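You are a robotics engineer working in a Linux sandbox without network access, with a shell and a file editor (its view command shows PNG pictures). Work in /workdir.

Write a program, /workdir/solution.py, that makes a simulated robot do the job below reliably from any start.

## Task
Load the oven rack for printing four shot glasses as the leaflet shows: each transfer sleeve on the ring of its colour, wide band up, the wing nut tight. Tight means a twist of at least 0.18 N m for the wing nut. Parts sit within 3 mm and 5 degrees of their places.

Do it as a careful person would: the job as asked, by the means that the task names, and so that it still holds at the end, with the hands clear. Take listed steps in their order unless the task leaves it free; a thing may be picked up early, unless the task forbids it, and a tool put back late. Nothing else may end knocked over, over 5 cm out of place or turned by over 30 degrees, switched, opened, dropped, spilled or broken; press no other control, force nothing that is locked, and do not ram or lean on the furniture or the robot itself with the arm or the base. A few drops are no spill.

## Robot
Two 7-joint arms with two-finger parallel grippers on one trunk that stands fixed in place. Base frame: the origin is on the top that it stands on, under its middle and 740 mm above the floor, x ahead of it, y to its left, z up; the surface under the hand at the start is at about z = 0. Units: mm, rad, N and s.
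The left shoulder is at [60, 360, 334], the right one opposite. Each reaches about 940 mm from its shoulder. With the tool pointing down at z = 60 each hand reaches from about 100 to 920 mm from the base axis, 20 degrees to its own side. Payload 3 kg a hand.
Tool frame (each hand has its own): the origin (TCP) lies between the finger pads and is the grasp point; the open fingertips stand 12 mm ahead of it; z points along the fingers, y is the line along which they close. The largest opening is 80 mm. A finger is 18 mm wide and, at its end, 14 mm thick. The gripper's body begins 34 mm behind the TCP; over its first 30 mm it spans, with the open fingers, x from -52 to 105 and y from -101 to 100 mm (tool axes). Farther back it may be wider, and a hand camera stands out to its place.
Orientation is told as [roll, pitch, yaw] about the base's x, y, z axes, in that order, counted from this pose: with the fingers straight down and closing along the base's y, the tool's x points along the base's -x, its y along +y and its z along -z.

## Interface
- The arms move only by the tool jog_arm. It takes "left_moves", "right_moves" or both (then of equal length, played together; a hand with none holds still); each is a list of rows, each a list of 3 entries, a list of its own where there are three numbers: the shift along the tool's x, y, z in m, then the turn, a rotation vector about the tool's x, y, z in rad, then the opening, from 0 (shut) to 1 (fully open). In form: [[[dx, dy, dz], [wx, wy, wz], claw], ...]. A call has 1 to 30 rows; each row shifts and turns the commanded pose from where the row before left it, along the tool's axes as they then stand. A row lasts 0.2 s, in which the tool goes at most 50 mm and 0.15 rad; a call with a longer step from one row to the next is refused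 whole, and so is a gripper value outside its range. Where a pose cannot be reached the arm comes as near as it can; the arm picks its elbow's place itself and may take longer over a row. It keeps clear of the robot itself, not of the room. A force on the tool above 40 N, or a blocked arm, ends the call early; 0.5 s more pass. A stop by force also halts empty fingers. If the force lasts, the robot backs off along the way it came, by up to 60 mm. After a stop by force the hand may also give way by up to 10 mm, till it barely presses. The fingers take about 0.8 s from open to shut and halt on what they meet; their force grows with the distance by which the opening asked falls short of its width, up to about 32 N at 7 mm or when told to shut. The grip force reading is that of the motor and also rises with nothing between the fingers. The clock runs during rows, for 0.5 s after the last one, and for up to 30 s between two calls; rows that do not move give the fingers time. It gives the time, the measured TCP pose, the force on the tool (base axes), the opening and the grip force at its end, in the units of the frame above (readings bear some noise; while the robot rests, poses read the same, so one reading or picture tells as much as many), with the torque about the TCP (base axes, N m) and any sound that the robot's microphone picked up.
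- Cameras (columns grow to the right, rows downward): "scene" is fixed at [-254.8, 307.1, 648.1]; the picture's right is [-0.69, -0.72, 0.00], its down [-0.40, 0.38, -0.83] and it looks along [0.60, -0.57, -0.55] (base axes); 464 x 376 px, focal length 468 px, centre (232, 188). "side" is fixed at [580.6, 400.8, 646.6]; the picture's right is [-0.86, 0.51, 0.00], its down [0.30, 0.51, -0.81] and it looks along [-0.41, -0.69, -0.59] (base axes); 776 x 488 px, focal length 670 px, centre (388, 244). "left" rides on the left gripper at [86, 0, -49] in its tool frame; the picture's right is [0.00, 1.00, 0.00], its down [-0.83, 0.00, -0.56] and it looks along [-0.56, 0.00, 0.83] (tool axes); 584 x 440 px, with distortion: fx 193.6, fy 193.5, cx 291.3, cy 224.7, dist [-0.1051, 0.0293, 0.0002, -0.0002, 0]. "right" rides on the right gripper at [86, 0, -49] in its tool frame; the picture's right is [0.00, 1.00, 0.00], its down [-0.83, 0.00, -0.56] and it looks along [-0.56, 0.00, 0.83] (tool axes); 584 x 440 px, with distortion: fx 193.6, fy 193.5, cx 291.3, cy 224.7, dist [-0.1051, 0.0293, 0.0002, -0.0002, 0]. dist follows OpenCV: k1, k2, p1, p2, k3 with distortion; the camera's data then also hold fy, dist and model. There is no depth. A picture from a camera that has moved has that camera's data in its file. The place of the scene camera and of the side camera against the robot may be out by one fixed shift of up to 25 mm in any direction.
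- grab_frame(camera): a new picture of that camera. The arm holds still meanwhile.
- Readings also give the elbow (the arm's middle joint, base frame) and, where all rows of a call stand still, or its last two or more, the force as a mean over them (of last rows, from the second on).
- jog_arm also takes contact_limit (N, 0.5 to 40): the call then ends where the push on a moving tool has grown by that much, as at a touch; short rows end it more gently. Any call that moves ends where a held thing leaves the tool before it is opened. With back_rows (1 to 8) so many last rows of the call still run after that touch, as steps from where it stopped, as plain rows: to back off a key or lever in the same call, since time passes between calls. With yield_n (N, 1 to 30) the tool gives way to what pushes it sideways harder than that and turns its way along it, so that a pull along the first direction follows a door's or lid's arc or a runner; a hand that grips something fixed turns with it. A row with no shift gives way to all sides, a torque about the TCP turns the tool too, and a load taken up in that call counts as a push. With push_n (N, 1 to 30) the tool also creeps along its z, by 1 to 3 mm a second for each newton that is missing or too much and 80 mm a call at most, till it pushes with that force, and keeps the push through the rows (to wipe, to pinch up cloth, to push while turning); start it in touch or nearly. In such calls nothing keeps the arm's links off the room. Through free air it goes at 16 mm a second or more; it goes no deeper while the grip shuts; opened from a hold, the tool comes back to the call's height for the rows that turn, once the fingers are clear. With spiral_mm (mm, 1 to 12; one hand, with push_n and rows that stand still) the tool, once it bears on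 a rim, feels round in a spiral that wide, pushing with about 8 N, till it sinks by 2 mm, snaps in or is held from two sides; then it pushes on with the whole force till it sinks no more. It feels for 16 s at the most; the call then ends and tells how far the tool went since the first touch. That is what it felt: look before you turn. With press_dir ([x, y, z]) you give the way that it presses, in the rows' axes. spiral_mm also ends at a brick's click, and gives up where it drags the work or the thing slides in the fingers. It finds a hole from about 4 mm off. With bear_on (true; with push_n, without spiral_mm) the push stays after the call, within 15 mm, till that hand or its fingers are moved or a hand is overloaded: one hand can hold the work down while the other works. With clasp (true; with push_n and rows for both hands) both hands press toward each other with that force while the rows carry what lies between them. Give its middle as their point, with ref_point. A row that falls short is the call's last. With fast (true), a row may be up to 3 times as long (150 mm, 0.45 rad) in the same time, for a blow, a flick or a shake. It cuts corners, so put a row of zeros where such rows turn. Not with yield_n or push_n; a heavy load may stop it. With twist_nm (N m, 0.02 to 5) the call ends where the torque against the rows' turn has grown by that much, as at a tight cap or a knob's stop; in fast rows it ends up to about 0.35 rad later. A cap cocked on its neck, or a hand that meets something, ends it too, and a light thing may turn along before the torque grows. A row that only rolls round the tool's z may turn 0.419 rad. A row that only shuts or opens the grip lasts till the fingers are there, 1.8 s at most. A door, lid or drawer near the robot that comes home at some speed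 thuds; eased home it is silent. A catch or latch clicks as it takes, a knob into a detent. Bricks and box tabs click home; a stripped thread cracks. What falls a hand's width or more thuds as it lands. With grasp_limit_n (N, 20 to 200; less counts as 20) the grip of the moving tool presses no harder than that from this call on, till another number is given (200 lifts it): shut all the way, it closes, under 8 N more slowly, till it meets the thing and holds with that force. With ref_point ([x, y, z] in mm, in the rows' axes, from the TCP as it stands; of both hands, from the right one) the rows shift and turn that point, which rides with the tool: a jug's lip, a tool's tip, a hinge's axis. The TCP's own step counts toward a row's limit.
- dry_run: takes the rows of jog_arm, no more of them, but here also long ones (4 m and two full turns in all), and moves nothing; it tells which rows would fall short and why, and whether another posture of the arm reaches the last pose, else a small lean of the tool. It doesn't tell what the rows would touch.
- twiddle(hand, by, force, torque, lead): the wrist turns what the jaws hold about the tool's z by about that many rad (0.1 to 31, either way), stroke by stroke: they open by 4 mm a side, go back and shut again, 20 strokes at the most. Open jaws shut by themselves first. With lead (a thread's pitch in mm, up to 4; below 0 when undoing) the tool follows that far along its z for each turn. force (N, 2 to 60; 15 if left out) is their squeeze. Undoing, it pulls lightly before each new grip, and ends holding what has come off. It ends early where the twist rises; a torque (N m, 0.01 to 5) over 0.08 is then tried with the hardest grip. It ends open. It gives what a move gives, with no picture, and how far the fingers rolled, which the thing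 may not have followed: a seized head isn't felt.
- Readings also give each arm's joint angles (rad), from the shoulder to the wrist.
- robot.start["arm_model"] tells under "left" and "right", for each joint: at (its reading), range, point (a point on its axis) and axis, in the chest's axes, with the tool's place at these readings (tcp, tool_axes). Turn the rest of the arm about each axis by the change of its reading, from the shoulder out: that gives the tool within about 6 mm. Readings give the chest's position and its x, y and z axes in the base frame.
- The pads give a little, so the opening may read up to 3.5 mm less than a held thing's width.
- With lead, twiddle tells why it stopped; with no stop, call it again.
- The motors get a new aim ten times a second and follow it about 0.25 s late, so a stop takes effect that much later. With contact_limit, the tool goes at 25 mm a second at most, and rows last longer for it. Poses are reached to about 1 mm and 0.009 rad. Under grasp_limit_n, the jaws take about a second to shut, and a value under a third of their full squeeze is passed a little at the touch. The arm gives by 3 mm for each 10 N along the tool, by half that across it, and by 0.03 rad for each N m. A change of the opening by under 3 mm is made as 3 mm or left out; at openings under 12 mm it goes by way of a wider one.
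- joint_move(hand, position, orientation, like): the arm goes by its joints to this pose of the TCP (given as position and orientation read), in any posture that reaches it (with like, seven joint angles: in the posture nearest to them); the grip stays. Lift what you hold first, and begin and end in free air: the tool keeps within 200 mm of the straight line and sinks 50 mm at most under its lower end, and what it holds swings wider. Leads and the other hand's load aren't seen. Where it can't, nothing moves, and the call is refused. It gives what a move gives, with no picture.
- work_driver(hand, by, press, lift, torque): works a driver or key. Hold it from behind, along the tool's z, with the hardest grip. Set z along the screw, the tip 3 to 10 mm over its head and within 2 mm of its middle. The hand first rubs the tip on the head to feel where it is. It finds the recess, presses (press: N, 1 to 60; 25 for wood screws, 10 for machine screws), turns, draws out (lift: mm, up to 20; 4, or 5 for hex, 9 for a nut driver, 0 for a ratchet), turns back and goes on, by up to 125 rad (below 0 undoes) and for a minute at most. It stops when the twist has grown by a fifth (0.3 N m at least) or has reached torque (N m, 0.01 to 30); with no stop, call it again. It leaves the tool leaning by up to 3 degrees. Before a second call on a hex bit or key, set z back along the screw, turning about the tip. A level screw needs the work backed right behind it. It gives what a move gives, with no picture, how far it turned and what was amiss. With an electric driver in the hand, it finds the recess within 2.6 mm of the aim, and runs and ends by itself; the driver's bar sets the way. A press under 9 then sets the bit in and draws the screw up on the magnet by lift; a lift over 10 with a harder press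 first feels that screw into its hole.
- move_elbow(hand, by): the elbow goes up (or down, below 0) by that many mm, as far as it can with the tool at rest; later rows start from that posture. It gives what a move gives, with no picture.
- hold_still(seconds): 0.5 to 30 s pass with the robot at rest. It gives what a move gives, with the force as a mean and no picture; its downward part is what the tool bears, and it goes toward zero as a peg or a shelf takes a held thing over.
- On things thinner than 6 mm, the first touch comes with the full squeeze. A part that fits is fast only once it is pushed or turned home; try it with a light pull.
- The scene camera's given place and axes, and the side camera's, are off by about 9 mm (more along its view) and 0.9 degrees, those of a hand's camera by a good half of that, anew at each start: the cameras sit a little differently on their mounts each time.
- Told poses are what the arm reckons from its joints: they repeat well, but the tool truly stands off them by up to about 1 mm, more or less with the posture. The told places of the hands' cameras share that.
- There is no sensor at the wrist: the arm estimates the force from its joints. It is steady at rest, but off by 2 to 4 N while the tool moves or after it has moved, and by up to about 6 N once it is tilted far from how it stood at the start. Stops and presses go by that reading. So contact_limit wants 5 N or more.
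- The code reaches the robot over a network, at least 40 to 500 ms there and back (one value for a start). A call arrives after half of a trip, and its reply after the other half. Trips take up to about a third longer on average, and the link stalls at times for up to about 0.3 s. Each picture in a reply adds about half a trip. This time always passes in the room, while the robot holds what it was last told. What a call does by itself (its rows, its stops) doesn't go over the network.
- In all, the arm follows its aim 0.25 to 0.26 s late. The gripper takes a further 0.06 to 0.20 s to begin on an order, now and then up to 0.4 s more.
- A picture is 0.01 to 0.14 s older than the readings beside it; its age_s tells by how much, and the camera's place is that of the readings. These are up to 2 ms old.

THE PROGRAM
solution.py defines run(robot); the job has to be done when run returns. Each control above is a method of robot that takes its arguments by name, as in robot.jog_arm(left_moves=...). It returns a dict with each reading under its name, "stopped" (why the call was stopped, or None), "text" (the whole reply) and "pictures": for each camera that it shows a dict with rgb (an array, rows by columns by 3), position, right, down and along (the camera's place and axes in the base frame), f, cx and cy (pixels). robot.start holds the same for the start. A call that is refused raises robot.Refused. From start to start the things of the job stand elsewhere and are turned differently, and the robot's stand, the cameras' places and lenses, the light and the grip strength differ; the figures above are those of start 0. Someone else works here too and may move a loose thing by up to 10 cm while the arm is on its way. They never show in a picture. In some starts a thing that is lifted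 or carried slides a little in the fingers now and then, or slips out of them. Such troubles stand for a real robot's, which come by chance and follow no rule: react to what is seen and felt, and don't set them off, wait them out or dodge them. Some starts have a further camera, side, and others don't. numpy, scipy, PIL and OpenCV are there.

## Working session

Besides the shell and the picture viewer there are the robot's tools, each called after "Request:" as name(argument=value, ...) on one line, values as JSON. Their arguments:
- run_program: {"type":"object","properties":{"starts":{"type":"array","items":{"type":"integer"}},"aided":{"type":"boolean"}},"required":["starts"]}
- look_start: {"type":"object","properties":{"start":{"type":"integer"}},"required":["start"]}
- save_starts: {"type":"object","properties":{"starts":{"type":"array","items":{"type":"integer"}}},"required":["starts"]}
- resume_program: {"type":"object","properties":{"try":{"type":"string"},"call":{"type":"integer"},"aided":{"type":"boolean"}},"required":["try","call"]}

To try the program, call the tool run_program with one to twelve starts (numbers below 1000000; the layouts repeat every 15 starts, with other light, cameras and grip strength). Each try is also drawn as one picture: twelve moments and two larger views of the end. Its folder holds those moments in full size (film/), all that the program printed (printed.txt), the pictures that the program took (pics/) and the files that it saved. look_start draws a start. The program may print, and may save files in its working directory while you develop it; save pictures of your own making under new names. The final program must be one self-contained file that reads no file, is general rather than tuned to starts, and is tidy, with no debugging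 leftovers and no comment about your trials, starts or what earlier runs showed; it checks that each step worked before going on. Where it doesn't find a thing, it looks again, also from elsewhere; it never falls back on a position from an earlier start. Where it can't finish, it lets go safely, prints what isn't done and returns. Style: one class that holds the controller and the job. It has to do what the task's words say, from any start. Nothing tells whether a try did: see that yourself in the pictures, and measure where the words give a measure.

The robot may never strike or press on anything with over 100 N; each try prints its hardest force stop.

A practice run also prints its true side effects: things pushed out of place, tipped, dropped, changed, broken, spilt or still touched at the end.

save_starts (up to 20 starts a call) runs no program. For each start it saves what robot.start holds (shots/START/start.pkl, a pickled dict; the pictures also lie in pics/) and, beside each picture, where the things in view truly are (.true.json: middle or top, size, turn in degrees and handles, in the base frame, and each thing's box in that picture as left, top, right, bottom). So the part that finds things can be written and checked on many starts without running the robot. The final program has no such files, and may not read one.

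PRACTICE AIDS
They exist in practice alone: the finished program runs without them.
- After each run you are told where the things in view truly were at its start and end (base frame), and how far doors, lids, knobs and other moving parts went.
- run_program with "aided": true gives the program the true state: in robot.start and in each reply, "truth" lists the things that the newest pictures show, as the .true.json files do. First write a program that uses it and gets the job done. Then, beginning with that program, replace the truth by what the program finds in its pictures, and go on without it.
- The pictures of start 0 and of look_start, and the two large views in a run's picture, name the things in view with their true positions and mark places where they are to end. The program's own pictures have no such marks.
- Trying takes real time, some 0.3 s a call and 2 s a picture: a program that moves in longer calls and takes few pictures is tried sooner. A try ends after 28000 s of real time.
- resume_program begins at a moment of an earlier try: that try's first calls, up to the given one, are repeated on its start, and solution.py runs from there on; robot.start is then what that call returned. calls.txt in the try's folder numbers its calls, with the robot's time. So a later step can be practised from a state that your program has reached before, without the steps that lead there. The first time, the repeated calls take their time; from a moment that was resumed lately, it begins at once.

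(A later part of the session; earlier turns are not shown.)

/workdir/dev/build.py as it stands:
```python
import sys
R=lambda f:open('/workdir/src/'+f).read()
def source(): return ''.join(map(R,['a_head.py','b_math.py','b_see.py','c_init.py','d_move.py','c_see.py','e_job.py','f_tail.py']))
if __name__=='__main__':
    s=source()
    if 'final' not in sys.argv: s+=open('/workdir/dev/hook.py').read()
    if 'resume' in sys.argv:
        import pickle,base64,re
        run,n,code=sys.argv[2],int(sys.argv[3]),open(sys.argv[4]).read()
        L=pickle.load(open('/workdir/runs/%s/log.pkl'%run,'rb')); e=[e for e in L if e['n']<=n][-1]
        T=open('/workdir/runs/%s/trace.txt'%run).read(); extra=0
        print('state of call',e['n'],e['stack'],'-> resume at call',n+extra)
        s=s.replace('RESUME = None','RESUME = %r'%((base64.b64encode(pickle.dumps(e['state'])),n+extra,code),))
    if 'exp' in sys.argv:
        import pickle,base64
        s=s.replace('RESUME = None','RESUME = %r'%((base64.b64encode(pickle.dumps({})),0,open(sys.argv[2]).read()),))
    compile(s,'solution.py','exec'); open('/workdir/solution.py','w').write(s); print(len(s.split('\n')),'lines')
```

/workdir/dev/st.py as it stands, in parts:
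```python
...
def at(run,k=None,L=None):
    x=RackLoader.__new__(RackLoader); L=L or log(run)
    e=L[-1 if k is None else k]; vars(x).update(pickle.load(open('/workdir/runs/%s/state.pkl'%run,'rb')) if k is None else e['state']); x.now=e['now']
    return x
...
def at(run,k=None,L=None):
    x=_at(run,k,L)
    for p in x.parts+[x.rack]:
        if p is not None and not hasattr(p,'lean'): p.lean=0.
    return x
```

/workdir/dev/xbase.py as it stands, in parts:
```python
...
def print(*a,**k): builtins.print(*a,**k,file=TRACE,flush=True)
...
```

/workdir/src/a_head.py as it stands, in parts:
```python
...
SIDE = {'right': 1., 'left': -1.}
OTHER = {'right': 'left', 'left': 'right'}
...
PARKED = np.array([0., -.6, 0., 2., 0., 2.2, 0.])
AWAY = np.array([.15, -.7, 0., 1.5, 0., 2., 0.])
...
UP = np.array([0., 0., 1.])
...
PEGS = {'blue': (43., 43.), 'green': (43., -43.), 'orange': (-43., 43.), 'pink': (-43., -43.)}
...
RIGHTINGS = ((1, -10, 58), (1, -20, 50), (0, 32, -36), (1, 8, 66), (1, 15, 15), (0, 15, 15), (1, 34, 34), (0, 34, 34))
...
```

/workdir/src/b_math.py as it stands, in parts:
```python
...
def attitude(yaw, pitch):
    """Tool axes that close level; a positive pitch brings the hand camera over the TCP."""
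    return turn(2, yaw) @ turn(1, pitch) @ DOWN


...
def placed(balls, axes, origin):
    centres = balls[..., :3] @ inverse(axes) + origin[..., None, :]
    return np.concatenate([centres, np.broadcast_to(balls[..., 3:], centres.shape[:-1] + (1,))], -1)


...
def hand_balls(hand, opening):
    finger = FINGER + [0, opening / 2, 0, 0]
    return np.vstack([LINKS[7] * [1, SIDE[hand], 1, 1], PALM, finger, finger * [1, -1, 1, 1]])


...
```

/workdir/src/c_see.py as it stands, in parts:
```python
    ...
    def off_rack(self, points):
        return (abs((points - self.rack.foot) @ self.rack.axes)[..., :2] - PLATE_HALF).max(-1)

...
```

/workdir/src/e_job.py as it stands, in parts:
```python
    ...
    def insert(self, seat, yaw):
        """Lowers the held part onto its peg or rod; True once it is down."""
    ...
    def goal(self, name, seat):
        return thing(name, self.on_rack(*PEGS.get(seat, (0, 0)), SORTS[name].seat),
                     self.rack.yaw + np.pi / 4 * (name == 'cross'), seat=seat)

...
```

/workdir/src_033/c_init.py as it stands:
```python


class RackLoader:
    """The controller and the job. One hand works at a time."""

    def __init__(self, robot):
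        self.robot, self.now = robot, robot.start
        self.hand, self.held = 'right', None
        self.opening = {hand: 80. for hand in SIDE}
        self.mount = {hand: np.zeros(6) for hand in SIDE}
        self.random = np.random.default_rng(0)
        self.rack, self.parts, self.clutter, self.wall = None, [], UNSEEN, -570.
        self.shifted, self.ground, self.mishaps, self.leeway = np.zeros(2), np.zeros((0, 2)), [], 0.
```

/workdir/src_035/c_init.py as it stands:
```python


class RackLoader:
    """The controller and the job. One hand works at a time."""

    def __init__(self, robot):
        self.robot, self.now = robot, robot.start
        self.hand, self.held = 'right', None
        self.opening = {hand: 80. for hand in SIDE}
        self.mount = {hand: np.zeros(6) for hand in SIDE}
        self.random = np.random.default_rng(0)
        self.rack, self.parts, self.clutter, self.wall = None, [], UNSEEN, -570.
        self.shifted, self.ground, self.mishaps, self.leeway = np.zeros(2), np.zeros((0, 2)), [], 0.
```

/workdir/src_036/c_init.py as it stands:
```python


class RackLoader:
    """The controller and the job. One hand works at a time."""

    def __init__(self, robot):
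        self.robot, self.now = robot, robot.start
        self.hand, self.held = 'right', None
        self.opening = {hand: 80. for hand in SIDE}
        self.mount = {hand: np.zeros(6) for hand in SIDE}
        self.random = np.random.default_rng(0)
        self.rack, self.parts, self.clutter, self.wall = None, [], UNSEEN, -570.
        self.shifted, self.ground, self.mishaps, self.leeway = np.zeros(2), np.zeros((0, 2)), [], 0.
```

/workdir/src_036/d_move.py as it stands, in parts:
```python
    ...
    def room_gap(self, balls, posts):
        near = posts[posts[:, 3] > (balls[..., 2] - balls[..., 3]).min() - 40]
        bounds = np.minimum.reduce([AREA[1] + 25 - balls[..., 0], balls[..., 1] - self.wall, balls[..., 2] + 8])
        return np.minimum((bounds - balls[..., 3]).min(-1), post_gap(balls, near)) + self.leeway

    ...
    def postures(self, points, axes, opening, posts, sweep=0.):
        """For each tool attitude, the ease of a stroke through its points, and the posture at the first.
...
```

```bash
cd /workdir; cat src/c_see.py
```

```text
    # ---- seeing ----

    def look(self):
        """A picture from the hand's camera, with all that is needed to measure in it."""
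        picture = self.robot.grab_frame(camera=self.hand)['pictures'][self.hand]
        rgb = cv2.GaussianBlur(picture['rgb'].astype(np.float32), (0, 0), .6)
        shade = np.log(rgb + 20)
        tcp, axes = self.pose()
        finger = FINGER + [0, self.reading('width') / 2, 0, 1.5]
        robot = [placed(np.vstack([finger, finger * [1, -1, 1, 1]]), axes, tcp), self.other_arm()]
        robot += arm_balls(self.hand, self.reading('joint angles'))[:3]
        told = Rotation.from_matrix(np.stack([picture[key] for key in ('right', 'down', 'along')], 1)).as_matrix()
        view = SimpleNamespace(
            rgb=rgb, told=(picture['position'], told), focal=(picture['f'], picture['fy']), dist=picture['dist'],
            centre=(picture['cx'] - .5, picture['cy'] - .5), robot=np.vstack(robot), load=placed(self.load(), axes, tcp),
            floor=np.median(length(shade[2:] - shade[:-2])), grey=np.median(rgb[::4, ::4]),
            white=np.median(chroma(rgb[::4, ::4]), (0, 1)))
        return remount(view, self.mount[self.hand])

    def views_from(self, stations, origin=(0, 0, 0)):
        """Pictures from those stations (x, y, z, yaw, pitch in degrees) that the hand can get to."""
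        views = []
        for x, y, z, yaw, pitch in stations:
            axes = attitude(np.radians(yaw + np.array([0, -12, 12])), np.radians(pitch))
            points = (np.add(origin, (x, y, z)) - axes @ EYE)[:, None]
            ease, q = self.postures(points, axes, self.opening[self.hand], self.posts())
            if ease.max() > .3 and self.travel(q[(ease - [0, .2, .2]).argmax()]):
                views.append(self.look())
        return views

    def blockers(self, *left_out):
        """The balls of all known parts that may hide something."""
        return np.vstack([NO_BALLS] + [balls_of(part) for part in self.parts
                                       if not any(part is other for other in left_out)])

    def refit(self, item, views, reaches=(4, 2.5, 1.5), rise=.001, tilt=.001):
        """A copy of a thing, moved to where the pictures show it, with the quality of the fit."""
        def stage(view):
            return lambda p: (view, item.foot + p[:3], Rotation.from_rotvec(p[3:] / 50).as_matrix() @ item.axes)

        blockers, found = self.blockers(item), copy(item)
        views = sorted((view for view in views if in_sight(view, item.foot[None] + 10 * UP)[0]),
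                       key=lambda view: length(view.eye - item.foot))[:8] or views[:1]
        spread = (8, 8, rise, tilt, tilt, 8 if item.lean or item.name not in ROUND else .001)
        fitted, found.quality = match([(item.name, blockers, stage(view)) for view in views], spread, reaches)
        put(found, *stage(None)(fitted)[1:])
        return found

    def spot_rack(self, views):
        """Where the four coloured rings most likely lie."""
        layers = [from_above(view, PLATE) for view in views]
        tint = blend([(chroma(rgb) - view.white, weight) for view, (rgb, weight) in zip(views, layers)])
        rings = {}
        for colour in PEGS:
            like = likeness(tint, colour).astype(np.float32)
            rings[colour] = cv2.filter2D(like, -1, disc(24, 36)) - cv2.filter2D(like, -1, disc(39, 47))
        best = (-1, None)
        for yaw in np.radians(np.arange(0, 360, 2)):
            scores = np.array([np.roll(rings[colour], -np.rint(turn(2, yaw)[:2, :2] @ peg / CELL).astype(int), (0, 1))
                               for colour, peg in PEGS.items()])
            score = scores.mean(0) + scores.min(0)
            if score.max() > best[0]:
                best = score.max(), thing('rack', next(peaks(score, 1, 0))[0], fold(yaw))
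        return best[1]

    def calibrate(self, rack, views):
        """Fits the rack, with its load, and the camera's seat on the hand together; False if they are not borne out."""
        def stage(view, item, mount):
            return lambda p: (remount(view, mount + p[3:]),
                              rack.foot + (*p[:2], 0) + turn(2, p[2] / 100) @ (item.foot - rack.foot),
                              turn(2, p[2] / 100) @ item.axes)

        before, fits = self.rack, []
        self.move_rack(rack)
        items = [rack] + [part for part in self.parts if part.seat and part.name in ('wrap', 'cross')]
        for tilt in [np.zeros(3), *circle(3.5, 0, count=8)]:
            mount = self.mount[self.hand] + (0, 0, 0, *tilt)
            sights = [(item.name, self.blockers(item), stage(view, item, mount)) for view in views for item in items]
            fits.append((*match(sights, [30] * 3 + [10] * 3 + [2] * 3, (8, 6, 4, 3, 2, 1.5, 1.5)), mount))
            if fits[-1][1] > .55:
                break
        fitted, quality, mount = max(fits, key=lambda fit: fit[1])
        if quality < .4:
            self.move_rack(before)
            return False
        self.mount[self.hand] = mount + fitted[3:]
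        self.move_rack(thing('rack', rack.foot + (*fitted[:2], 0), rack.yaw + fitted[2] / 100))
        views[:] = [remount(view, self.mount[self.hand]) for view in views]
        return True

    def find_rack(self, views):
        return len(views) > 2 and (self.rack and self.calibrate(self.rack, views) or self.calibrate(self.spot_rack(views), views))

    def move_rack(self, rack):
        """Takes over a new place of the rack, for all that sits on it too."""
        for part in self.parts:
            if part.seat:
                change = rack.axes @ self.rack.axes.T
                put(part, rack.foot + change @ (part.foot - self.rack.foot), change @ part.axes)
        self.rack = rack

    def spot_parts(self, views, name, count):
        """Up to so many parts of a sort that stand on the table: by rim and colour, then by their whole outline."""
        z = {'cross': 2., 'nut': 12.}.get(name, SORTS[name].height)
        inside = blend([(np.dstack([chroma(rgb) - view.white, rgb.mean(2) / view.grey]), weight)
                        for view in views for rgb, weight in [from_above(view, z)]])
        inside = cv2.filter2D(inside.astype(np.float32), -1, disc(0, .8 * SORTS[name].radius))
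        tint, grey = inside[..., :2], inside[..., 2]
        colours = np.array([likeness(tint, colour) for colour in PEGS])
        suits = {'glass': (grey > .6) & (length(tint) < .25), 'sleeve': colours.max(0) > .3,
                 'nut': likeness(tint, 'brass') > .3}.get(name, (grey < .75) & (length(tint) < .3))
        yaws, field = [0.] if name in ROUND else np.arange(0, 2 * np.pi / SORTS[name].fold, .08), edges_from_above(views, z)
        scores = np.array([outline_score(field, thing(name, (0, 0, 0), yaw)) for yaw in yaws])
        score = scores.max(0) * (suits & (self.off_rack(table_points(0)) > 5))
        turned, colour, found, kept = scores.argmax(0), colours.argmax(0), [], []
        for foot, cell in peaks(score, count + 3, 25):
            part = self.refit(thing(name, foot, yaws[turned[cell]], colour=name == 'sleeve' and list(PEGS)[colour[cell]]), views)
            part.quality += .3 * score[cell]
            if score[cell] > .2 and part.quality > .57:
                found.append(part)
        for part in sorted(found, key=lambda part: -part.quality):
            if all(length(part.foot - other.foot) > 25 and (not part.colour or part.colour != other.colour) for other in kept):
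                kept.append(part)
        return kept[:count]

    def spot_fallen(self, views, name):
        """A round part that lies on its side, if there is one; takes more pictures of its ends."""
        sort, places = SORTS[name], table_points(0)
        yaws, field = np.arange(0, np.pi, .07), edges_from_above(views, sort.radius)
        scores = np.array([outline_score(field, lying(name, (0, 0), yaw)) for yaw in yaws])
        taken = np.vstack([self.blockers(), self.clutter[self.clutter[:, 3] > 2 * sort.radius + 12]])[:, :2]
        free = (cKDTree(taken).query(places[..., :2])[0] > sort.radius + 4) & (places[..., 1] > self.wall + sort.radius - 8)
        near = cKDTree(self.ground).query(places[..., :2])[0] < 130
        score, turned = scores.max(0) * (free & near & (self.off_rack(places) > -20)), scores.argmax(0)
        colour = name == 'sleeve' and min(set(PEGS) - {part.colour for part in self.parts})
        found = []
        for (middle, cell), along in product(peaks(score, 16, 12), (-12, 0, 12)):
            yaw, propped = yaws[turned[cell]], dict(rise=6, tilt=4) if self.off_rack(middle) < 45 else {}
            found.append(self.refit(lying(name, middle + along * heading(yaw), yaw, colour), views, SEARCH, **propped))
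        part = max(found, key=lambda part: part.quality)
        if part.quality < .42:
            return []
        views += self.views_from([(*out * heading(part.yaw)[:2], z, 0, 34) for out, z in END_STATIONS], middle_of(part))
        part = self.refit(part, views)
        return [max(part, end_for_end(part), key=lambda way: self.topness(way, views))] if part.quality > .5 else []

    def spot_dropped_nut(self, views):
        """The nut in whatever way it has come to lie, if it is there: by its colour, then by its outline."""
        brass = blend([(likeness(chroma(rgb) - view.white, 'brass')[..., None], weight)
                       for view in views for rgb, weight in [from_above(view, 10)]])
        score, found = cv2.filter2D(brass[..., 0], -1, disc(0, 14)), []
        for (middle, cell), yaw, lean in product(peaks(score, 2, 40), YAWS[::4], np.radians([0, 90, 126, 170])):
            nut = thing('nut', middle, yaw, lean)
            put(nut, middle + 10 * (UP - nut.axes[:, 2]), nut.axes @ turn(2, np.pi / 2))
            found.append(self.refit(nut, views, SEARCH, rise=4, tilt=10))
            found[-1].quality += 2 * score[cell]
        nut = max(found, key=lambda fit: fit.quality)
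        nut.lean = np.arccos(nut.axes[2, 2]) if nut.axes[2, 2] < .85 else 0.
        return [nut] if nut.quality > 1.4 else []

    def walls(self, part, views, heights):
        """The chroma and the brightness of a round part's wall at some heights, for each picture that shows it there."""
        for view in views:
            eye = (view.eye - part.foot) @ part.axes - heights[-1] * UP
            rim = (SORTS[part.name].radius + .5) * heading(np.arctan2(eye[1], eye[0]) + np.linspace(-.4, .4, 5))
            points = part.foot + (rim + np.outer(heights, UP)[:, None]) @ part.axes.T
            seen = in_sight(view, points, self.blockers(part))
            if length(eye[:2]) > .3 * length(eye) and seen.mean() > .6:
                rgb = sample(view.rgb, project(view, points))[seen]
                yield chroma(rgb) - view.white, rgb.max(-1).mean() / view.grey

    def topness(self, part, views):
        """How much a lying part's top looks like one: a sleeve has its wide band there, a glass no shadowed mouth."""
        if part.name == 'sleeve':
            return np.median([length(tint).mean() - .5 for tint, _ in self.walls(part, views, BAND)] or 0)
        points, marks = part.foot + np.array([[(x, y, 80) for y in (-5, 0, 5)] for x in (-8, 10)]) @ part.axes.T, []
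        for view in views:
            ray = view.eye - points[0, 1]
            if ray @ part.axes[:, 2] > .3 * length(ray) and in_sight(view, points, self.blockers()).all():
                upper, lower = sample(view.rgb, project(view, points))
                marks.append(np.log(upper.mean() / lower.mean()))
        return np.median(marks or 0)

    def shows(self, part, views):
        """Whether the pictures bear out a part on its seat: a sleeve by its wide band, a wrap by its dark, plain wall."""
        if part.name == 'sleeve':
            return np.median([likeness(tint, part.seat).mean() for tint, _ in self.walls(part, views, BAND)] or 1) > .25
        if part.name == 'wrap':
            return np.median([light + 2 * length(tint).mean() for tint, light in self.walls(part, views, MOTIF)] or 0) < .75
        return self.refit(part, views, rise=3).quality > .35

    def off_rack(self, points):
        return (abs((points - self.rack.foot) @ self.rack.axes)[..., :2] - PLATE_HALF).max(-1)

    def find_wall(self, views):
        """The first long line on the table beyond the rack and the parts, else a line just beyond them."""
        outermost = min(item.foot[1] for item in self.parts + [self.rack])
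        field, places = edges_from_above(views, 0), table_points(0)
        lines = cv2.blur(-field[abs(places[:, 0, 0] - 300) < 220, :, 0].mean(0)[None], (3, 1))[0]
        lines[places[0, :, 1] > outermost - 25] = 0
        return places[0, lines.argmax(), 1] + 3 if lines.max() > .4 else outermost - 45

    def map_clutter(self, views):
        """Upright posts that cover all else that stands on the table; specks in the air are left out."""
        clouds = [stereo(view, sorted(views, key=lambda other: length(other.eye - view.eye)
                                      + 200 * length(other.axes[:, 2] - view.axes[:, 2]))[1:5]) for view in views]
        sure = [cloud[cKDTree(np.vstack(clouds[:k] + clouds[k + 1:])).query(cloud, 4)[0][:, -1] < 7]
                for k, cloud in enumerate(clouds)]
        points = np.vstack(sure)
        points = points[(points[:, 2] > 12) & (self.off_rack(points) > 14) & (points[:, 1] > self.wall + 25)
                        & (length(points[:, :2] - SHOULDER[:2]) > 130) & (length(points[:, :2] + SHOULDER[:2] * (-1, 1)) > 130)]
        known = self.blockers()
        points = points[(length(points[:, None, :2] - known[:, :2]) - known[:, 3]).min(1, initial=99) > 13]
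        points = points[cKDTree(points).query(points, 12)[0][:, -1] < 15]
        uncovered, posts = points[np.argsort(-points[:, 2])], []
        while len(uncovered):
            x, y, z = uncovered[0]
            radius = 6 + z / 16
            if np.ptp(points[length(points[:, :2] - (x, y)) < 3 * radius], axis=0).max() > z / 4:
                posts.append((x, y, radius, z + 3))
            uncovered = uncovered[length(uncovered[:, :2] - (x, y)) > 1.4 * radius]
        return np.reshape(posts, (-1, 4))

    def survey(self, doubted=None):
        """Finds the rack, the loose parts and all that is in the way, each time from somewhat different places.

        doubted: a sort whose seated parts have to be seen again.
        """
        self.parts = [part for part in self.parts if part.seat]
        self.clutter, offset = np.vstack([self.clutter, UNSEEN]), self.random.uniform(-20, 20, 3) * bool(self.rack)
        views = self.views_from(HIGH_STATIONS, offset)
        if not self.find_rack(views):
            views += self.views_from(SPARE_STATIONS, offset)
            if not self.find_rack(views):
                raise Unfinished('the rack is not to be seen')
        high = len(views)
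        views += self.views_from(RACK_STATIONS, self.rack.foot)
        self.calibrate(self.rack, views)
        self.parts = [part for part in self.parts if part.name != doubted or self.shows(part, views)]
        for spare in (SPARE_STATIONS, ()):
            self.parts = [part for part in self.parts if part.seat]
            if doubted == 'nut' and self.missing('nut'):
                self.parts += self.spot_dropped_nut(views)
            for name in ('sleeve', 'wrap', 'cross', 'nut', 'glass'):
                self.parts += self.spot_parts(views, name, self.missing(name)) if self.missing(name) else []
            if not any(map(self.missing, SORTS)):
                break
            views += self.views_from(spare, offset)
        for part in self.parts:
            if not part.seat:
                found = self.refit(part, views, (2, 1.5))
                propped = self.refit(part, views, (8, 6, 4, 2.5, 1.5), rise=8, tilt=8)
                if propped.quality > found.quality + .12 and propped.foot[2] > 2:
                    found = propped
                put(part, found.foot, found.axes)
                self.ground = np.vstack([self.ground, part.foot[:2]])
        self.wall = self.find_wall(views)
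        self.clutter = self.map_clutter(views[:high])
        for name in filter(self.missing, ROUND):
            self.parts += self.spot_fallen(views, name)
            self.clutter = self.map_clutter(views[:high])

    def missing(self, name):
        return len(self.seats(name)) - sum(part.name == name for part in self.parts)
```

```bash
cd /workdir; for s in 0 6; do echo == $s; awk '/> right_nut/{p=1} p{print} /< right_nut/{p=0}' runs/039_start$s/trace.txt | cut -c1-230 | head -50; grep "TRUTH.*nut" runs/039_start$s/trace.txt; done
```

```text
== 0
  > right_nut <nut [ 454.89 -254.1     9.34] y85 tilt92.2 q2.08>
   < free_spots <nut [ 454.89 -254.1     9.34] y85 tilt92.2 q2.08> = [12]
      #72 joint r t134 [454.8, -238.0, 149.6] [0, 32, 92] F [-0.8, 0.6, 0.1] Tz 0.12 w 59.9 0.1 q [-0.8, 0.3, 1.3, 2.5, -0.9, 1.1, -0.5]   
      #73 jog_a r t134 [454.5, -237.8, 149.6] [0, 32, 92] F [-0.8, 0.7, 0.2] Tz 0.12 w 59.9 0.1   
      #74 jog_a r t136 [454.2, -237.7, 45.2] [0, 32, 93] F [0.9, 0.3, 1.2] Tz 0.02 w 59.9 0.1   
      #75 jog_a r t138 [454.6, -238.2, 20.1] [0, 32, 92] F [-0.6, 1.9, 0.1] Tz 0.18 w 59.9 0.0 {'contact_limit': 7}  
      #76 jog_a r t140 [455.4, -241.1, 15.0] [0, 32, 92] F [-1.0, 2.4, 6.4] Tz 0.13 w 60.1 0.3 {'push_n': 6}  
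      #77 jog_a r t142 [455.3, -241.6, 15.0] [0, 32, 92] F [0.1, 1.3, 7.1] Tz 0.16 w 39.1 31.9 {'push_n': 6}  
      #78 jog_a r t144 [455.0, -241.7, 143.1] [0, 32, 92] F [0.5, -0.1, -1.4] Tz 0.06 w 39.1 31.8   
      #79 joint r t148 [174.7, -54.3, 156.5] [0, -36, 150] F [-0.4, 0.7, -0.2] Tz 0.06 w 39.1 32.5 q [-1.4, 0.3, 2.3, 2.9, 0.7, 0.6, -2.2]   
      #80 jog_a r t154 [175.0, -55.0, 25.9] [0, -36, 150] F [1.3, 0.9, -1.1] Tz 0.19 w 39.1 32.5 {'contact_limit': 6}  
      #81 jog_a r t155 [175.0, -55.0, 25.8] [0, -36, 150] F [1.3, 0.9, -0.8] Tz 0.19 w 60.1 0.1   
      #82 jog_a r t157 [175.6, -55.7, 156.6] [0, -36, 150] F [-0.4, 1.5, -0.5] Tz 0.18 w 60.1 0.0   
  < right_nut  = None (14s)
        TRUTH wing nut [407.0, -235.0, 163.0] yaw -11.0 tilt 0 [152.0, 174.0]
        TRUTH wing nut [455.0, -242.0, 9.0] yaw -177.0 tilt 90 [-7.0, 24.0]
        TRUTH wing nut [176.0, -55.0, 11.0] yaw -141.0 tilt 0 [0.0, 22.0]
        TRUTH wing nut [202.0, -26.0, 164.0] yaw -140.0 tilt 1 [153.0, 175.0]
        TRUTH wing nut [255.0, -265.0, 159.0] yaw -166.0 tilt 1 [148.0, 171.0]
        TRUTH wing nut [255.0, -265.0, 136.0] yaw -166.0 tilt 1 [125.0, 147.0]
        TRUTH wing nut [255.0, -265.0, 122.0] yaw -167.0 tilt 0 [111.0, 133.0]
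== 6
  > right_nut <nut [ 413.58 -324.67    9.61] y-96 tilt92.8 q2.18>
   < free_spots <nut [ 413.58 -324.67    9.61] y-96 tilt92.8 q2.18> = [12]
      #73 joint r t146 [417.2, -309.2, 148.0] [0, 15, -105] F [1.8, -1.8, -0.4] Tz 0.0 w 60.0 0.1 q [-0.9, -0.4, 1.1, 2.8, 1.1, 0.7, 1.1]   
      #74 jog_a r t146 [417.2, -309.0, 148.2] [0, 15, -105] F [1.7, -1.7, -0.3] Tz -0.01 w 60.0 0.1   
      #75 jog_a r t148 [416.8, -308.9, 44.3] [0, 15, -105] F [2.9, 0.2, 1.0] Tz 0.28 w 60.0 0.1   
      #76 jog_a r t150 [417.9, -309.6, 18.7] [0, 15, -105] F [1.4, -1.0, 0.4] Tz 0.15 w 60.0 0.1 {'contact_limit': 7}  
      #77 jog_a r t152 [418.0, -308.6, 14.3] [0, 15, -105] F [2.8, -1.6, 3.9] Tz 0.15 w 60.0 0.0 {'push_n': 6}  
      #78 jog_a r t154 [418.1, -308.2, 14.3] [0, 15, -105] F [1.9, -1.7, 4.8] Tz 0.17 w 39.1 39.6 {'push_n': 6}  
      #79 jog_a r t156 [418.1, -308.7, 143.9] [0, 15, -105] F [1.7, -1.8, -2.0] Tz -0.1 w 39.0 39.1   
      #80 joint r t159 [429.9, -340.3, 146.7] [0, 15, 37] F [-0.2, -1.0, -1.7] Tz -0.09 w 39.0 39.8 q [-0.8, -0.1, 0.9, 2.7, -0.1, 0.8, -0.5]   
      #81 jog_a r t165 [430.6, -339.7, 16.5] [0, 15, 38] F [1.4, -0.5, -0.3] Tz -0.02 w 39.0 39.4 {'contact_limit': 6}  
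      #82 jog_a r t166 [430.6, -339.8, 16.5] [0, 15, 38] F [1.4, -0.6, 0.1] Tz -0.01 w 60.0 0.0   
      #83 jog_a r t168 [430.5, -338.8, 147.8] [0, 15, 38] F [1.3, -1.5, -1.7] Tz -0.28 w 60.0 0.1   
  < right_nut  = None (16s)
  > right_nut <nut [ 443.4  -329.13   10.33] y63 tilt98.3 q2.16>
   < free_spots <nut [ 443.4  -329.13   10.33] y63 tilt98.3 q2.16> = [12]
      #106 joint r t218 [431.4, -339.4, 148.1] [0, 15, 38] F [-0.1, 0.2, -1.6] Tz 0.03 w 60.0 0.2 q [-0.7, -0.1, 0.8, 2.7, -0.1, 0.8, -0.5]   
      #107 jog_a r t219 [431.3, -339.3, 148.1] [0, 15, 38] F [-0.3, 0.4, -1.6] Tz 0.03 w 60.0 0.1   
      #108 jog_a r t220 [431.4, -339.3, 42.7] [0, 15, 38] F [1.6, -1.7, 0.7] Tz 0.16 w 60.0 0.0   
      #109 jog_a r t222 [431.3, -339.4, 18.7] [0, 15, 38] F [-0.1, 1.0, 0.4] Tz 0.14 w 60.0 0.1 {'contact_limit': 7}  
      #110 jog_a r t224 [430.6, -339.5, 14.5] [0, 15, 38] F [2.8, 1.7, 4.3] Tz 0.29 w 60.1 0.5 {'push_n': 6}  
      #111 jog_a r t226 [430.9, -340.0, 14.4] [0, 15, 38] F [1.3, 0.8, 4.7] Tz 0.03 w 39.1 39.4 {'push_n': 6}  
      #112 jog_a r t228 [430.1, -339.5, 143.7] [0, 15, 38] F [1.1, 0.9, -3.6] Tz -0.12 w 39.1 39.3   
      #113 joint r t229 [430.1, -339.3, 146.5] [0, 15, 37] F [-0.2, 0.2, -2.8] Tz -0.23 w 39.1 39.2 q [-0.7, -0.1, 0.8, 2.7, -0.1, 0.8, -0.5]   
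      #114 jog_a r t234 [430.2, -340.3, 45.1] [0, 15, 37] F [0.1, -0.5, 0.4] Tz 0.07 w 0.0 0.0 {'contact_limit': 6} STOP stopped in row 6 (right hand): the held thing left the tool; the commanded pose is now the measured one 
      #115 jog_a r t235 [430.2, -340.1, 45.3] [0, 15, 37] F [-0.3, -0.4, 0.6] Tz 0.09 w 59.5 0.0   
      #116 jog_a r t237 [429.6, -339.5, 147.2] [0, 15, 37] F [1.1, -1.7, -1.8] Tz -0.27 w 59.5 0.0   
  < right_nut  = None (16s)
  > right_nut <nut [ 421.57 -291.27    9.65] y149 tilt91.0 q2.10>
   < free_spots <nut [ 421.57 -291.27    9.65] y149 tilt91.0 q2.10> = [12]
  < right_nut  = None
  > right_nut <nut [ 421.97 -291.25    9.2 ] y149 tilt90.8 q2.10>
   < free_spots <nut [ 421.97 -291.25    9.2 ] y149 tilt90.8 q2.10> = [12]
  < right_nut  = None
  > right_nut <nut [ 422.44 -290.99    9.24] y144 tilt89.9 q2.09>
   < free_spots <nut [ 422.44 -290.99    9.24] y144 tilt89.9 q2.09> = [12]
      #183 joint r t385 [364.5, -175.8, 146.3] [27, 19, 147] F [0.0, 0.8, -0.8] Tz -0.16 w 59.5 0.1 q [-0.9, -0.1, 1.6, 2.6, -0.4, 1.0, -1.5]   
      #184 joint r t387 [494.1, -172.1, 169.9] [-14, 16, 128] F [2.3, 0.0, -0.8] Tz -0.15 w 59.5 0.0 q [-1.6, -0.0, 1.9, 2.6, -0.7, 0.3, -1.2]   
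      #185 joint r t388 [435.0, -300.4, 150.9] [0, 15, 144] F [1.3, 1.4, -0.7] Tz -0.11 w 59.5 0.1 q [-2.0, 0.3, 2.1, 2.8, -1.0, 0.5, -1.5]   
      #186 jog_a r t389 [435.1, -300.2, 150.9] [0, 15, 144] F [1.5, 1.7, -0.5] Tz -0.15 w 59.5 0.0   
      #187 jog_a r t391 [436.4, -301.2, 46.0] [0, 15, 144] F [-1.5, 0.8, 0.5] Tz 0.12 w 59.5 0.1   
      #188 jog_a r t393 [434.5, -299.6, 21.7] [0, 15, 144] F [2.8, -0.2, 1.0] Tz -0.03 w 59.5 0.1 {'contact_limit': 7}  
      #189 jog_a r t395 [435.8, -300.8, 17.0] [0, 15, 144] F [0.6, -0.8, 6.8] Tz -0.06 w 59.3 0.0 {'push_n': 6}  
      #190 jog_a r t398 [435.4, -300.6, 16.3] [0, 15, 144] F [1.5, 1.9, 7.0] Tz -0.3 w 0.0 28.5 {'push_n': 6}  
      #191 jog_a r t400 [436.0, -301.3, 145.0] [0, 15, 144] F [1.6, -0.5, -1.5] Tz -0.1 w 0.0 28.5   
  < right_nut  = None (12s)
  > right_nut <nut [ 398.99 -272.23   10.26] y-55 tilt92.5 q2.16>
   < free_spots <nut [ 398.99 -272.23   10.26] y-55 tilt92.5 q2.16> = [12]
  < right_nut  = None
  > right_nut <nut [ 399.43 -271.96    9.02] y-65 tilt90.3 q2.12>
        TRUTH wing nut [444.0, -345.0, 163.0] yaw -22.0 tilt 1 [152.0, 174.0]
        TRUTH wing nut [416.0, -313.0, 9.0] yaw 164.0 tilt 90 [-7.0, 24.0]
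        TRUTH wing nut [434.0, -337.0, 9.0] yaw -53.0 tilt 90 [-7.0, 24.0]
        TRUTH wing nut [431.0, -297.0, 9.0] yaw 56.0 tilt 90 [-7.0, 24.0]
        TRUTH wing nut [395.0, -262.0, 9.0] yaw -157.0 tilt 90 [-4.0, 22.0]
```

```bash
cd /workdir; python dev/build.py >/dev/null; cat > tmp/t50.py <<'E'
import sys; sys.path.insert(0,'/workdir/dev')
from st import *
rng=np.random.default_rng(0)
from collections import Counter
C=Counter()
for s in (0,1,3,4,6,7,8,10):
    x=at('039_start%d'%s); x.hand='right'; x.held=None; x.mishaps=[]; x.leeway=0
    loose=[p for p in x.parts if p.name!='nut']
    x.parts=[]
    for n in ('glass','sleeve','wrap'):
        for seat in PEGS: x.parts.append(x.goal(n,seat))
    x.parts.append(x.goal('cross','rod'))
    posts=x.posts()
    res=[]
    for k in range(16):
        while True:
            g=x.ground[rng.integers(len(x.ground))]; r=x.rack.foot[:2]; u=rng.random()*.8
            xy=g*(1-u)+r*u+rng.normal(0,20,2)
            if x.off_rack(np.array([*xy,0]))>15: break
        yaw=rng.uniform(-np.pi,np.pi)
        pivot=np.array([*xy,9.])
        def ease(yaw,pitch):
            axes=attitude(np.array([yaw]),np.radians(pitch))
            balls=placed(hand_balls(x.hand,60),axes[0],np.zeros(3))
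            tcp=pivot*(1,1,0)+(3+9-(balls[:,2]-balls[:,3]).min())*UP
            return x.postures(np.array([[tcp+130*UP,tcp]]),axes,60,posts)[0][0]
        e=[ease(yaw+np.pi*b,p) for b,p,_ in RIGHTINGS]
        first=next((i for i,v in enumerate(e) if v>.1),-1)
        C[first]+=1; res.append(first)
    print(s,res)
print(C)
E
python tmp/t50.py
```

```text
0 [0, 0, -1, 2, 0, -1, 0, 0, -1, 0, -1, -1, 7, -1, 0, 0]
1 [4, 6, 0, 0, 2, 0, 2, -1, -1, 2, -1, -1, -1, -1, -1, -1]
3 [2, -1, -1, -1, 1, 0, 2, 2, -1, -1, 0, 1, 0, -1, 0, -1]
4 [4, 2, 0, -1, 0, 1, 3, -1, -1, 0, 3, 2, -1, 6, -1, 0]
6 [5, 2, -1, 1, 3, 1, 1, 6, 0, 0, 4, 0, -1, -1, -1, -1]
7 [2, 4, 3, -1, -1, 0, -1, -1, -1, -1, 4, -1, 3, 0, -1, 0]
8 [6, 0, 0, 0, -1, 4, 3, 5, 0, 0, 0, 3, -1, 4, 0, -1]
10 [0, 0, -1, 0, -1, -1, 0, -1, -1, -1, -1, 4, 2, -1, -1, 3]
Counter({-1: 51, 0: 36, 2: 12, 4: 8, 3: 8, 1: 6, 6: 4, 5: 2, 7: 1})
```

```bash
cd /workdir; cat > tmp/t51.py <<'E'
import sys; sys.path.insert(0,'/workdir/dev')
from st import *
rng=np.random.default_rng(0)
from collections import Counter
C=Counter(); D=Counter(); rows=[]
for s in (0,1,3,4,6,7,8,10):
    x=at('039_start%d'%s); x.hand='right'; x.held=None; x.mishaps=[]; x.leeway=0
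    x.parts=[]
    for n in ('glass','sleeve','wrap'):
        for seat in PEGS: x.parts.append(x.goal(n,seat))
    x.parts.append(x.goal('cross','rod'))
    posts=x.posts()
    res=[]
    for k in range(16):
        while True:
            g=x.ground[rng.integers(len(x.ground))]; r=x.rack.foot[:2]; u=rng.random()*.8
            xy=g*(1-u)+r*u+rng.normal(0,20,2)
            if x.off_rack(np.array([*xy,0]))>15: break
        yaw=rng.uniform(-np.pi,np.pi)
        pivot=np.array([*xy,9.])
        def ease(yaw,pitch,posts=posts):
            axes=attitude(np.array([yaw]),np.radians(pitch))
            balls=placed(hand_balls(x.hand,60),axes[0],np.zeros(3))
            tcp=pivot*(1,1,0)+(3+9-(balls[:,2]-balls[:,3]).min())*UP
            hand=x.room_gap(placed(hand_balls(x.hand,60),axes[0],tcp),posts)
            return x.postures(np.array([[tcp+130*UP,tcp]]),axes,60,posts)[0][0],hand
        out=[]
        for hand in SIDE:
            x.hand=hand; x.now=dict(x.now); x.now[OTHER[hand]+'_joint angles']=(AWAY if hand=='left' else PARKED).tolist(); x.now[hand+'_joint angles']=PARKED.tolist()
            e=np.array([ease(yaw+np.pi*b,p) for b,p,_ in RIGHTINGS])
            out.append(next((i for i,v in enumerate(e[:,0]) if v>.1),-1))
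        C[(out[0]>=0,out[1]>=0)]+=1; res.append(out)
        if max(out)<0: print(s,xy.round(),round(np.degrees(yaw)),'off_rack %.0f'%x.off_rack(pivot),'wall %.0f'%(xy[1]-x.wall),'hand gaps',e[:,1].round())
print(C)
E
python tmp/t51.py
```

```text
0 [ 265. -109.] 9 off_rack 71 wall 473 hand gaps [-10.  -8. -10.  -8.  -5.  -9. -10. -10.]
0 [ 477. -499.] -94 off_rack 149 wall 82 hand gaps [-35. -41. -33. -16.  -7.   3. -11. -36.]
0 [ 380. -166.] -49 off_rack 39 wall 415 hand gaps [-18. -12.  -8. -23. -24. -14. -23.  -7.]
0 [ 247. -158.] 178 off_rack 22 wall 423 hand gaps [-28. -27. -31. -16. -20. -29. -33. -31.]
0 [ 229. -383.] -165 off_rack 34 wall 198 hand gaps [-29. -22. -15. -28. -30. -26. -19. -14.]
1 [ 174. -489.] -148 off_rack 26 wall 202 hand gaps [ 19.  20.  20.   0.  -8.  -9. -24.  20.]
1 [ 300. -526.] -1 off_rack 42 wall 165 hand gaps [-24. -31. -36.  -9.  -5. -29. -25. -37.]
1 [ 368. -536.] 28 off_rack 48 wall 155 hand gaps [-22. -22. -22. -19. -15. -22.  -7. -21.]
1 [ 429. -216.] 176 off_rack 105 wall 475 hand gaps [-20. -21. -20. -16. -18. -21. -22. -20.]
1 [ 463. -421.] -63 off_rack 89 wall 270 hand gaps [-16. -23. -26. -16. -15. -19. -11. -27.]
1 [ 229. -509.] 15 off_rack 29 wall 182 hand gaps [-18. -26. -31.  -5.   0. -23.   4. -32.]
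1 [ 163. -277.] 173 off_rack 50 wall 414 hand gaps [20. 20. 20. 20. 20. 20.  0. 20.]
3 [ 261. -494.] -153 off_rack 27 wall 196 hand gaps [-28. -21. -14. -28. -31. -25. -25. -14.]
3 [ 262. -512.] 31 off_rack 45 wall 178 hand gaps [-28. -29. -25. -15. -12. -29.  -2. -25.]
3 [ 385. -399.] 81 off_rack 27 wall 291 hand gaps [-13. -21. -31. -19. -25. -15. -32. -32.]
3 [ 127. -208.] 177 off_rack 89 wall 482 hand gaps [20. 20. 20. 20. 20. 20. 20. 20.]
3 [ 294. -143.] 144 off_rack 154 wall 547 hand gaps [-14.  -9. -12. -21. -23. -11. -28. -12.]
3 [ 290. -508.] 160 off_rack 42 wall 181 hand gaps [-28. -25. -18. -28. -23. -28. -14. -18.]
3 [ 216. -251.] -27 off_rack 46 wall 439 hand gaps [ -5. -17. -31.   7.   8. -10.   8. -32.]
4 [ 167. -543.] -119 off_rack 71 wall 137 hand gaps [20. 20. 20. 20. 20. 20. 14. 20.]
4 [ 256. -530.] -40 off_rack 53 wall 151 hand gaps [-11.  -9.  -4.  -9. -10. -10. -18.  -3.]
4 [ 148. -477.] -163 off_rack 48 wall 204 hand gaps [ 20.  20.  20.  14.   6.   4. -13.  20.]
4 [ 404. -428.] -129 off_rack 34 wall 252 hand gaps [-12. -14. -31. -17. -18. -12. -17. -32.]
6 [ 409. -516.] -127 off_rack 44 wall 166 hand gaps [ -9.  -5.   0. -10.  -9.  -7. -11.   1.]
6 [ 325. -520.] -119 off_rack 41 wall 162 hand gaps [ -4.   2.   9. -12. -14.  -1. -21.  10.]
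6 [ 270. -521.] -28 off_rack 38 wall 161 hand gaps [-21. -21. -19. -20. -17. -21. -28. -18.]
6 [ 219. -523.] 45 off_rack 35 wall 159 hand gaps [ -6. -12. -20.   7.   9.   1.  10. -22.]
6 [ 264. -297.] 149 off_rack 16 wall 385 hand gaps [-28. -21. -14. -28. -29. -24. -32. -14.]
6 [ 308. -502.] -171 off_rack 21 wall 180 hand gaps [-16. -19. -31. -30. -29. -16. -31. -32.]
7 [ 307. -162.] -2 off_rack 39 wall 430 hand gaps [-30. -28. -20. -28. -23. -29. -14. -20.]
7 [ 284. -189.] 140 off_rack 16 wall 403 hand gaps [-28. -24. -17. -27. -23. -26. -31. -16.]
7 [ 254. -570.] -133 off_rack 186 wall 22 hand gaps [-71. -81. -91. -55. -48. -74. -38. -94.]
7 [ 286. -148.] 162 off_rack 56 wall 444 hand gaps [ -3.  -4.  -5.  -3.  -9.  -4. -32.  -5.]
7 [ 281. -545.] 60 off_rack 166 wall 47 hand gaps [-10.  -4. -10. -31. -39. -33. -67.  -7.]
7 [ 379. -271.] -92 off_rack 23 wall 321 hand gaps [-18. -20. -31. -26. -33. -17. -34. -32.]
7 [ 285. -173.] 164 off_rack 31 wall 419 hand gaps [-15. -21. -26. -12. -19. -17. -31. -26.]
7 [ 237. -515.] -135 off_rack 129 wall 77 hand gaps [-17. -28. -37.   0.   4. -20.  14. -38.]
8 [ 303. -522.] 178 off_rack 66 wall 159 hand gaps [-12. -12.  -6. -15. -15. -12. -14.  -5.]
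8 [ 298. -264.] -32 off_rack 21 wall 417 hand gaps [-17. -21. -31. -27. -29. -17. -31. -32.]
8 [ 227. -263.] -58 off_rack 19 wall 418 hand gaps [-14. -20. -27.  -6.  -2. -17.   4. -28.]
10 [ 203. -483.] 46 off_rack 18 wall 208 hand gaps [-12. -13. -28. -13.  -9. -20.  12. -29.]
10 [ 258. -245.] -163 off_rack 51 wall 446 hand gaps [-11. -21. -31.  -6. -10. -16. -18. -33.]
10 [ 416. -380.] 65 off_rack 49 wall 311 hand gaps [-21. -20. -15. -22. -22. -22. -16. -16.]
10 [ 281. -498.] -1 off_rack 31 wall 193 hand gaps [-17. -25. -33. -15. -20. -21. -34. -35.]
10 [ 157. -290.] -75 off_rack 41 wall 401 hand gaps [  8.  -6. -22.  12.  12.   1.  13. -24.]
10 [ 159. -627.] -165 off_rack 163 wall 64 hand gaps [-43. -47. -48. -36. -34. -42. -29. -49.]
10 [ 136. -556.] 60 off_rack 92 wall 135 hand gaps [20. 20. 20. 20. 20. 20. 20. 20.]
10 [ 164. -587.] -60 off_rack 122 wall 104 hand gaps [ 0. -5. -3. 16. 20. 17. 20. -5.]
10 [ 274. -261.] -1 off_rack 35 wall 430 hand gaps [ -7. -18. -30. -21. -26. -14. -39. -32.]
Counter({(False, False): 49, (True, False): 39, (True, True): 37, (False, True): 3})
```

```bash
cd /workdir; python dev/build.py; cp -r src src_040; awk 'length>130' src/*.py | head; cat dev/stat.sh
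```

```text
1676 lines
for r in /workdir/runs/$1*; do t=$r/trace.txt; echo $(basename $r) surveys $(grep -c "> survey" $t) insertfail $(grep -c "< insert  = False" $t) spirals $(grep -c "spiral_mm" $t) relays $(grep -c "> relay" $t) fetchfail $(grep -c "< fetch  = False" $t) delivfail $(grep -c "< deliver  = False" $t) stands $(grep -c "< stand" $t) left $(grep -c "held thing left" $t) leant $(grep -c "leant on" $t) blocked $(grep -c "was blocked" $t) fallen $(grep -c "< spot_fallen" $t) tracebacks $(grep -c Traceback $t); done
```

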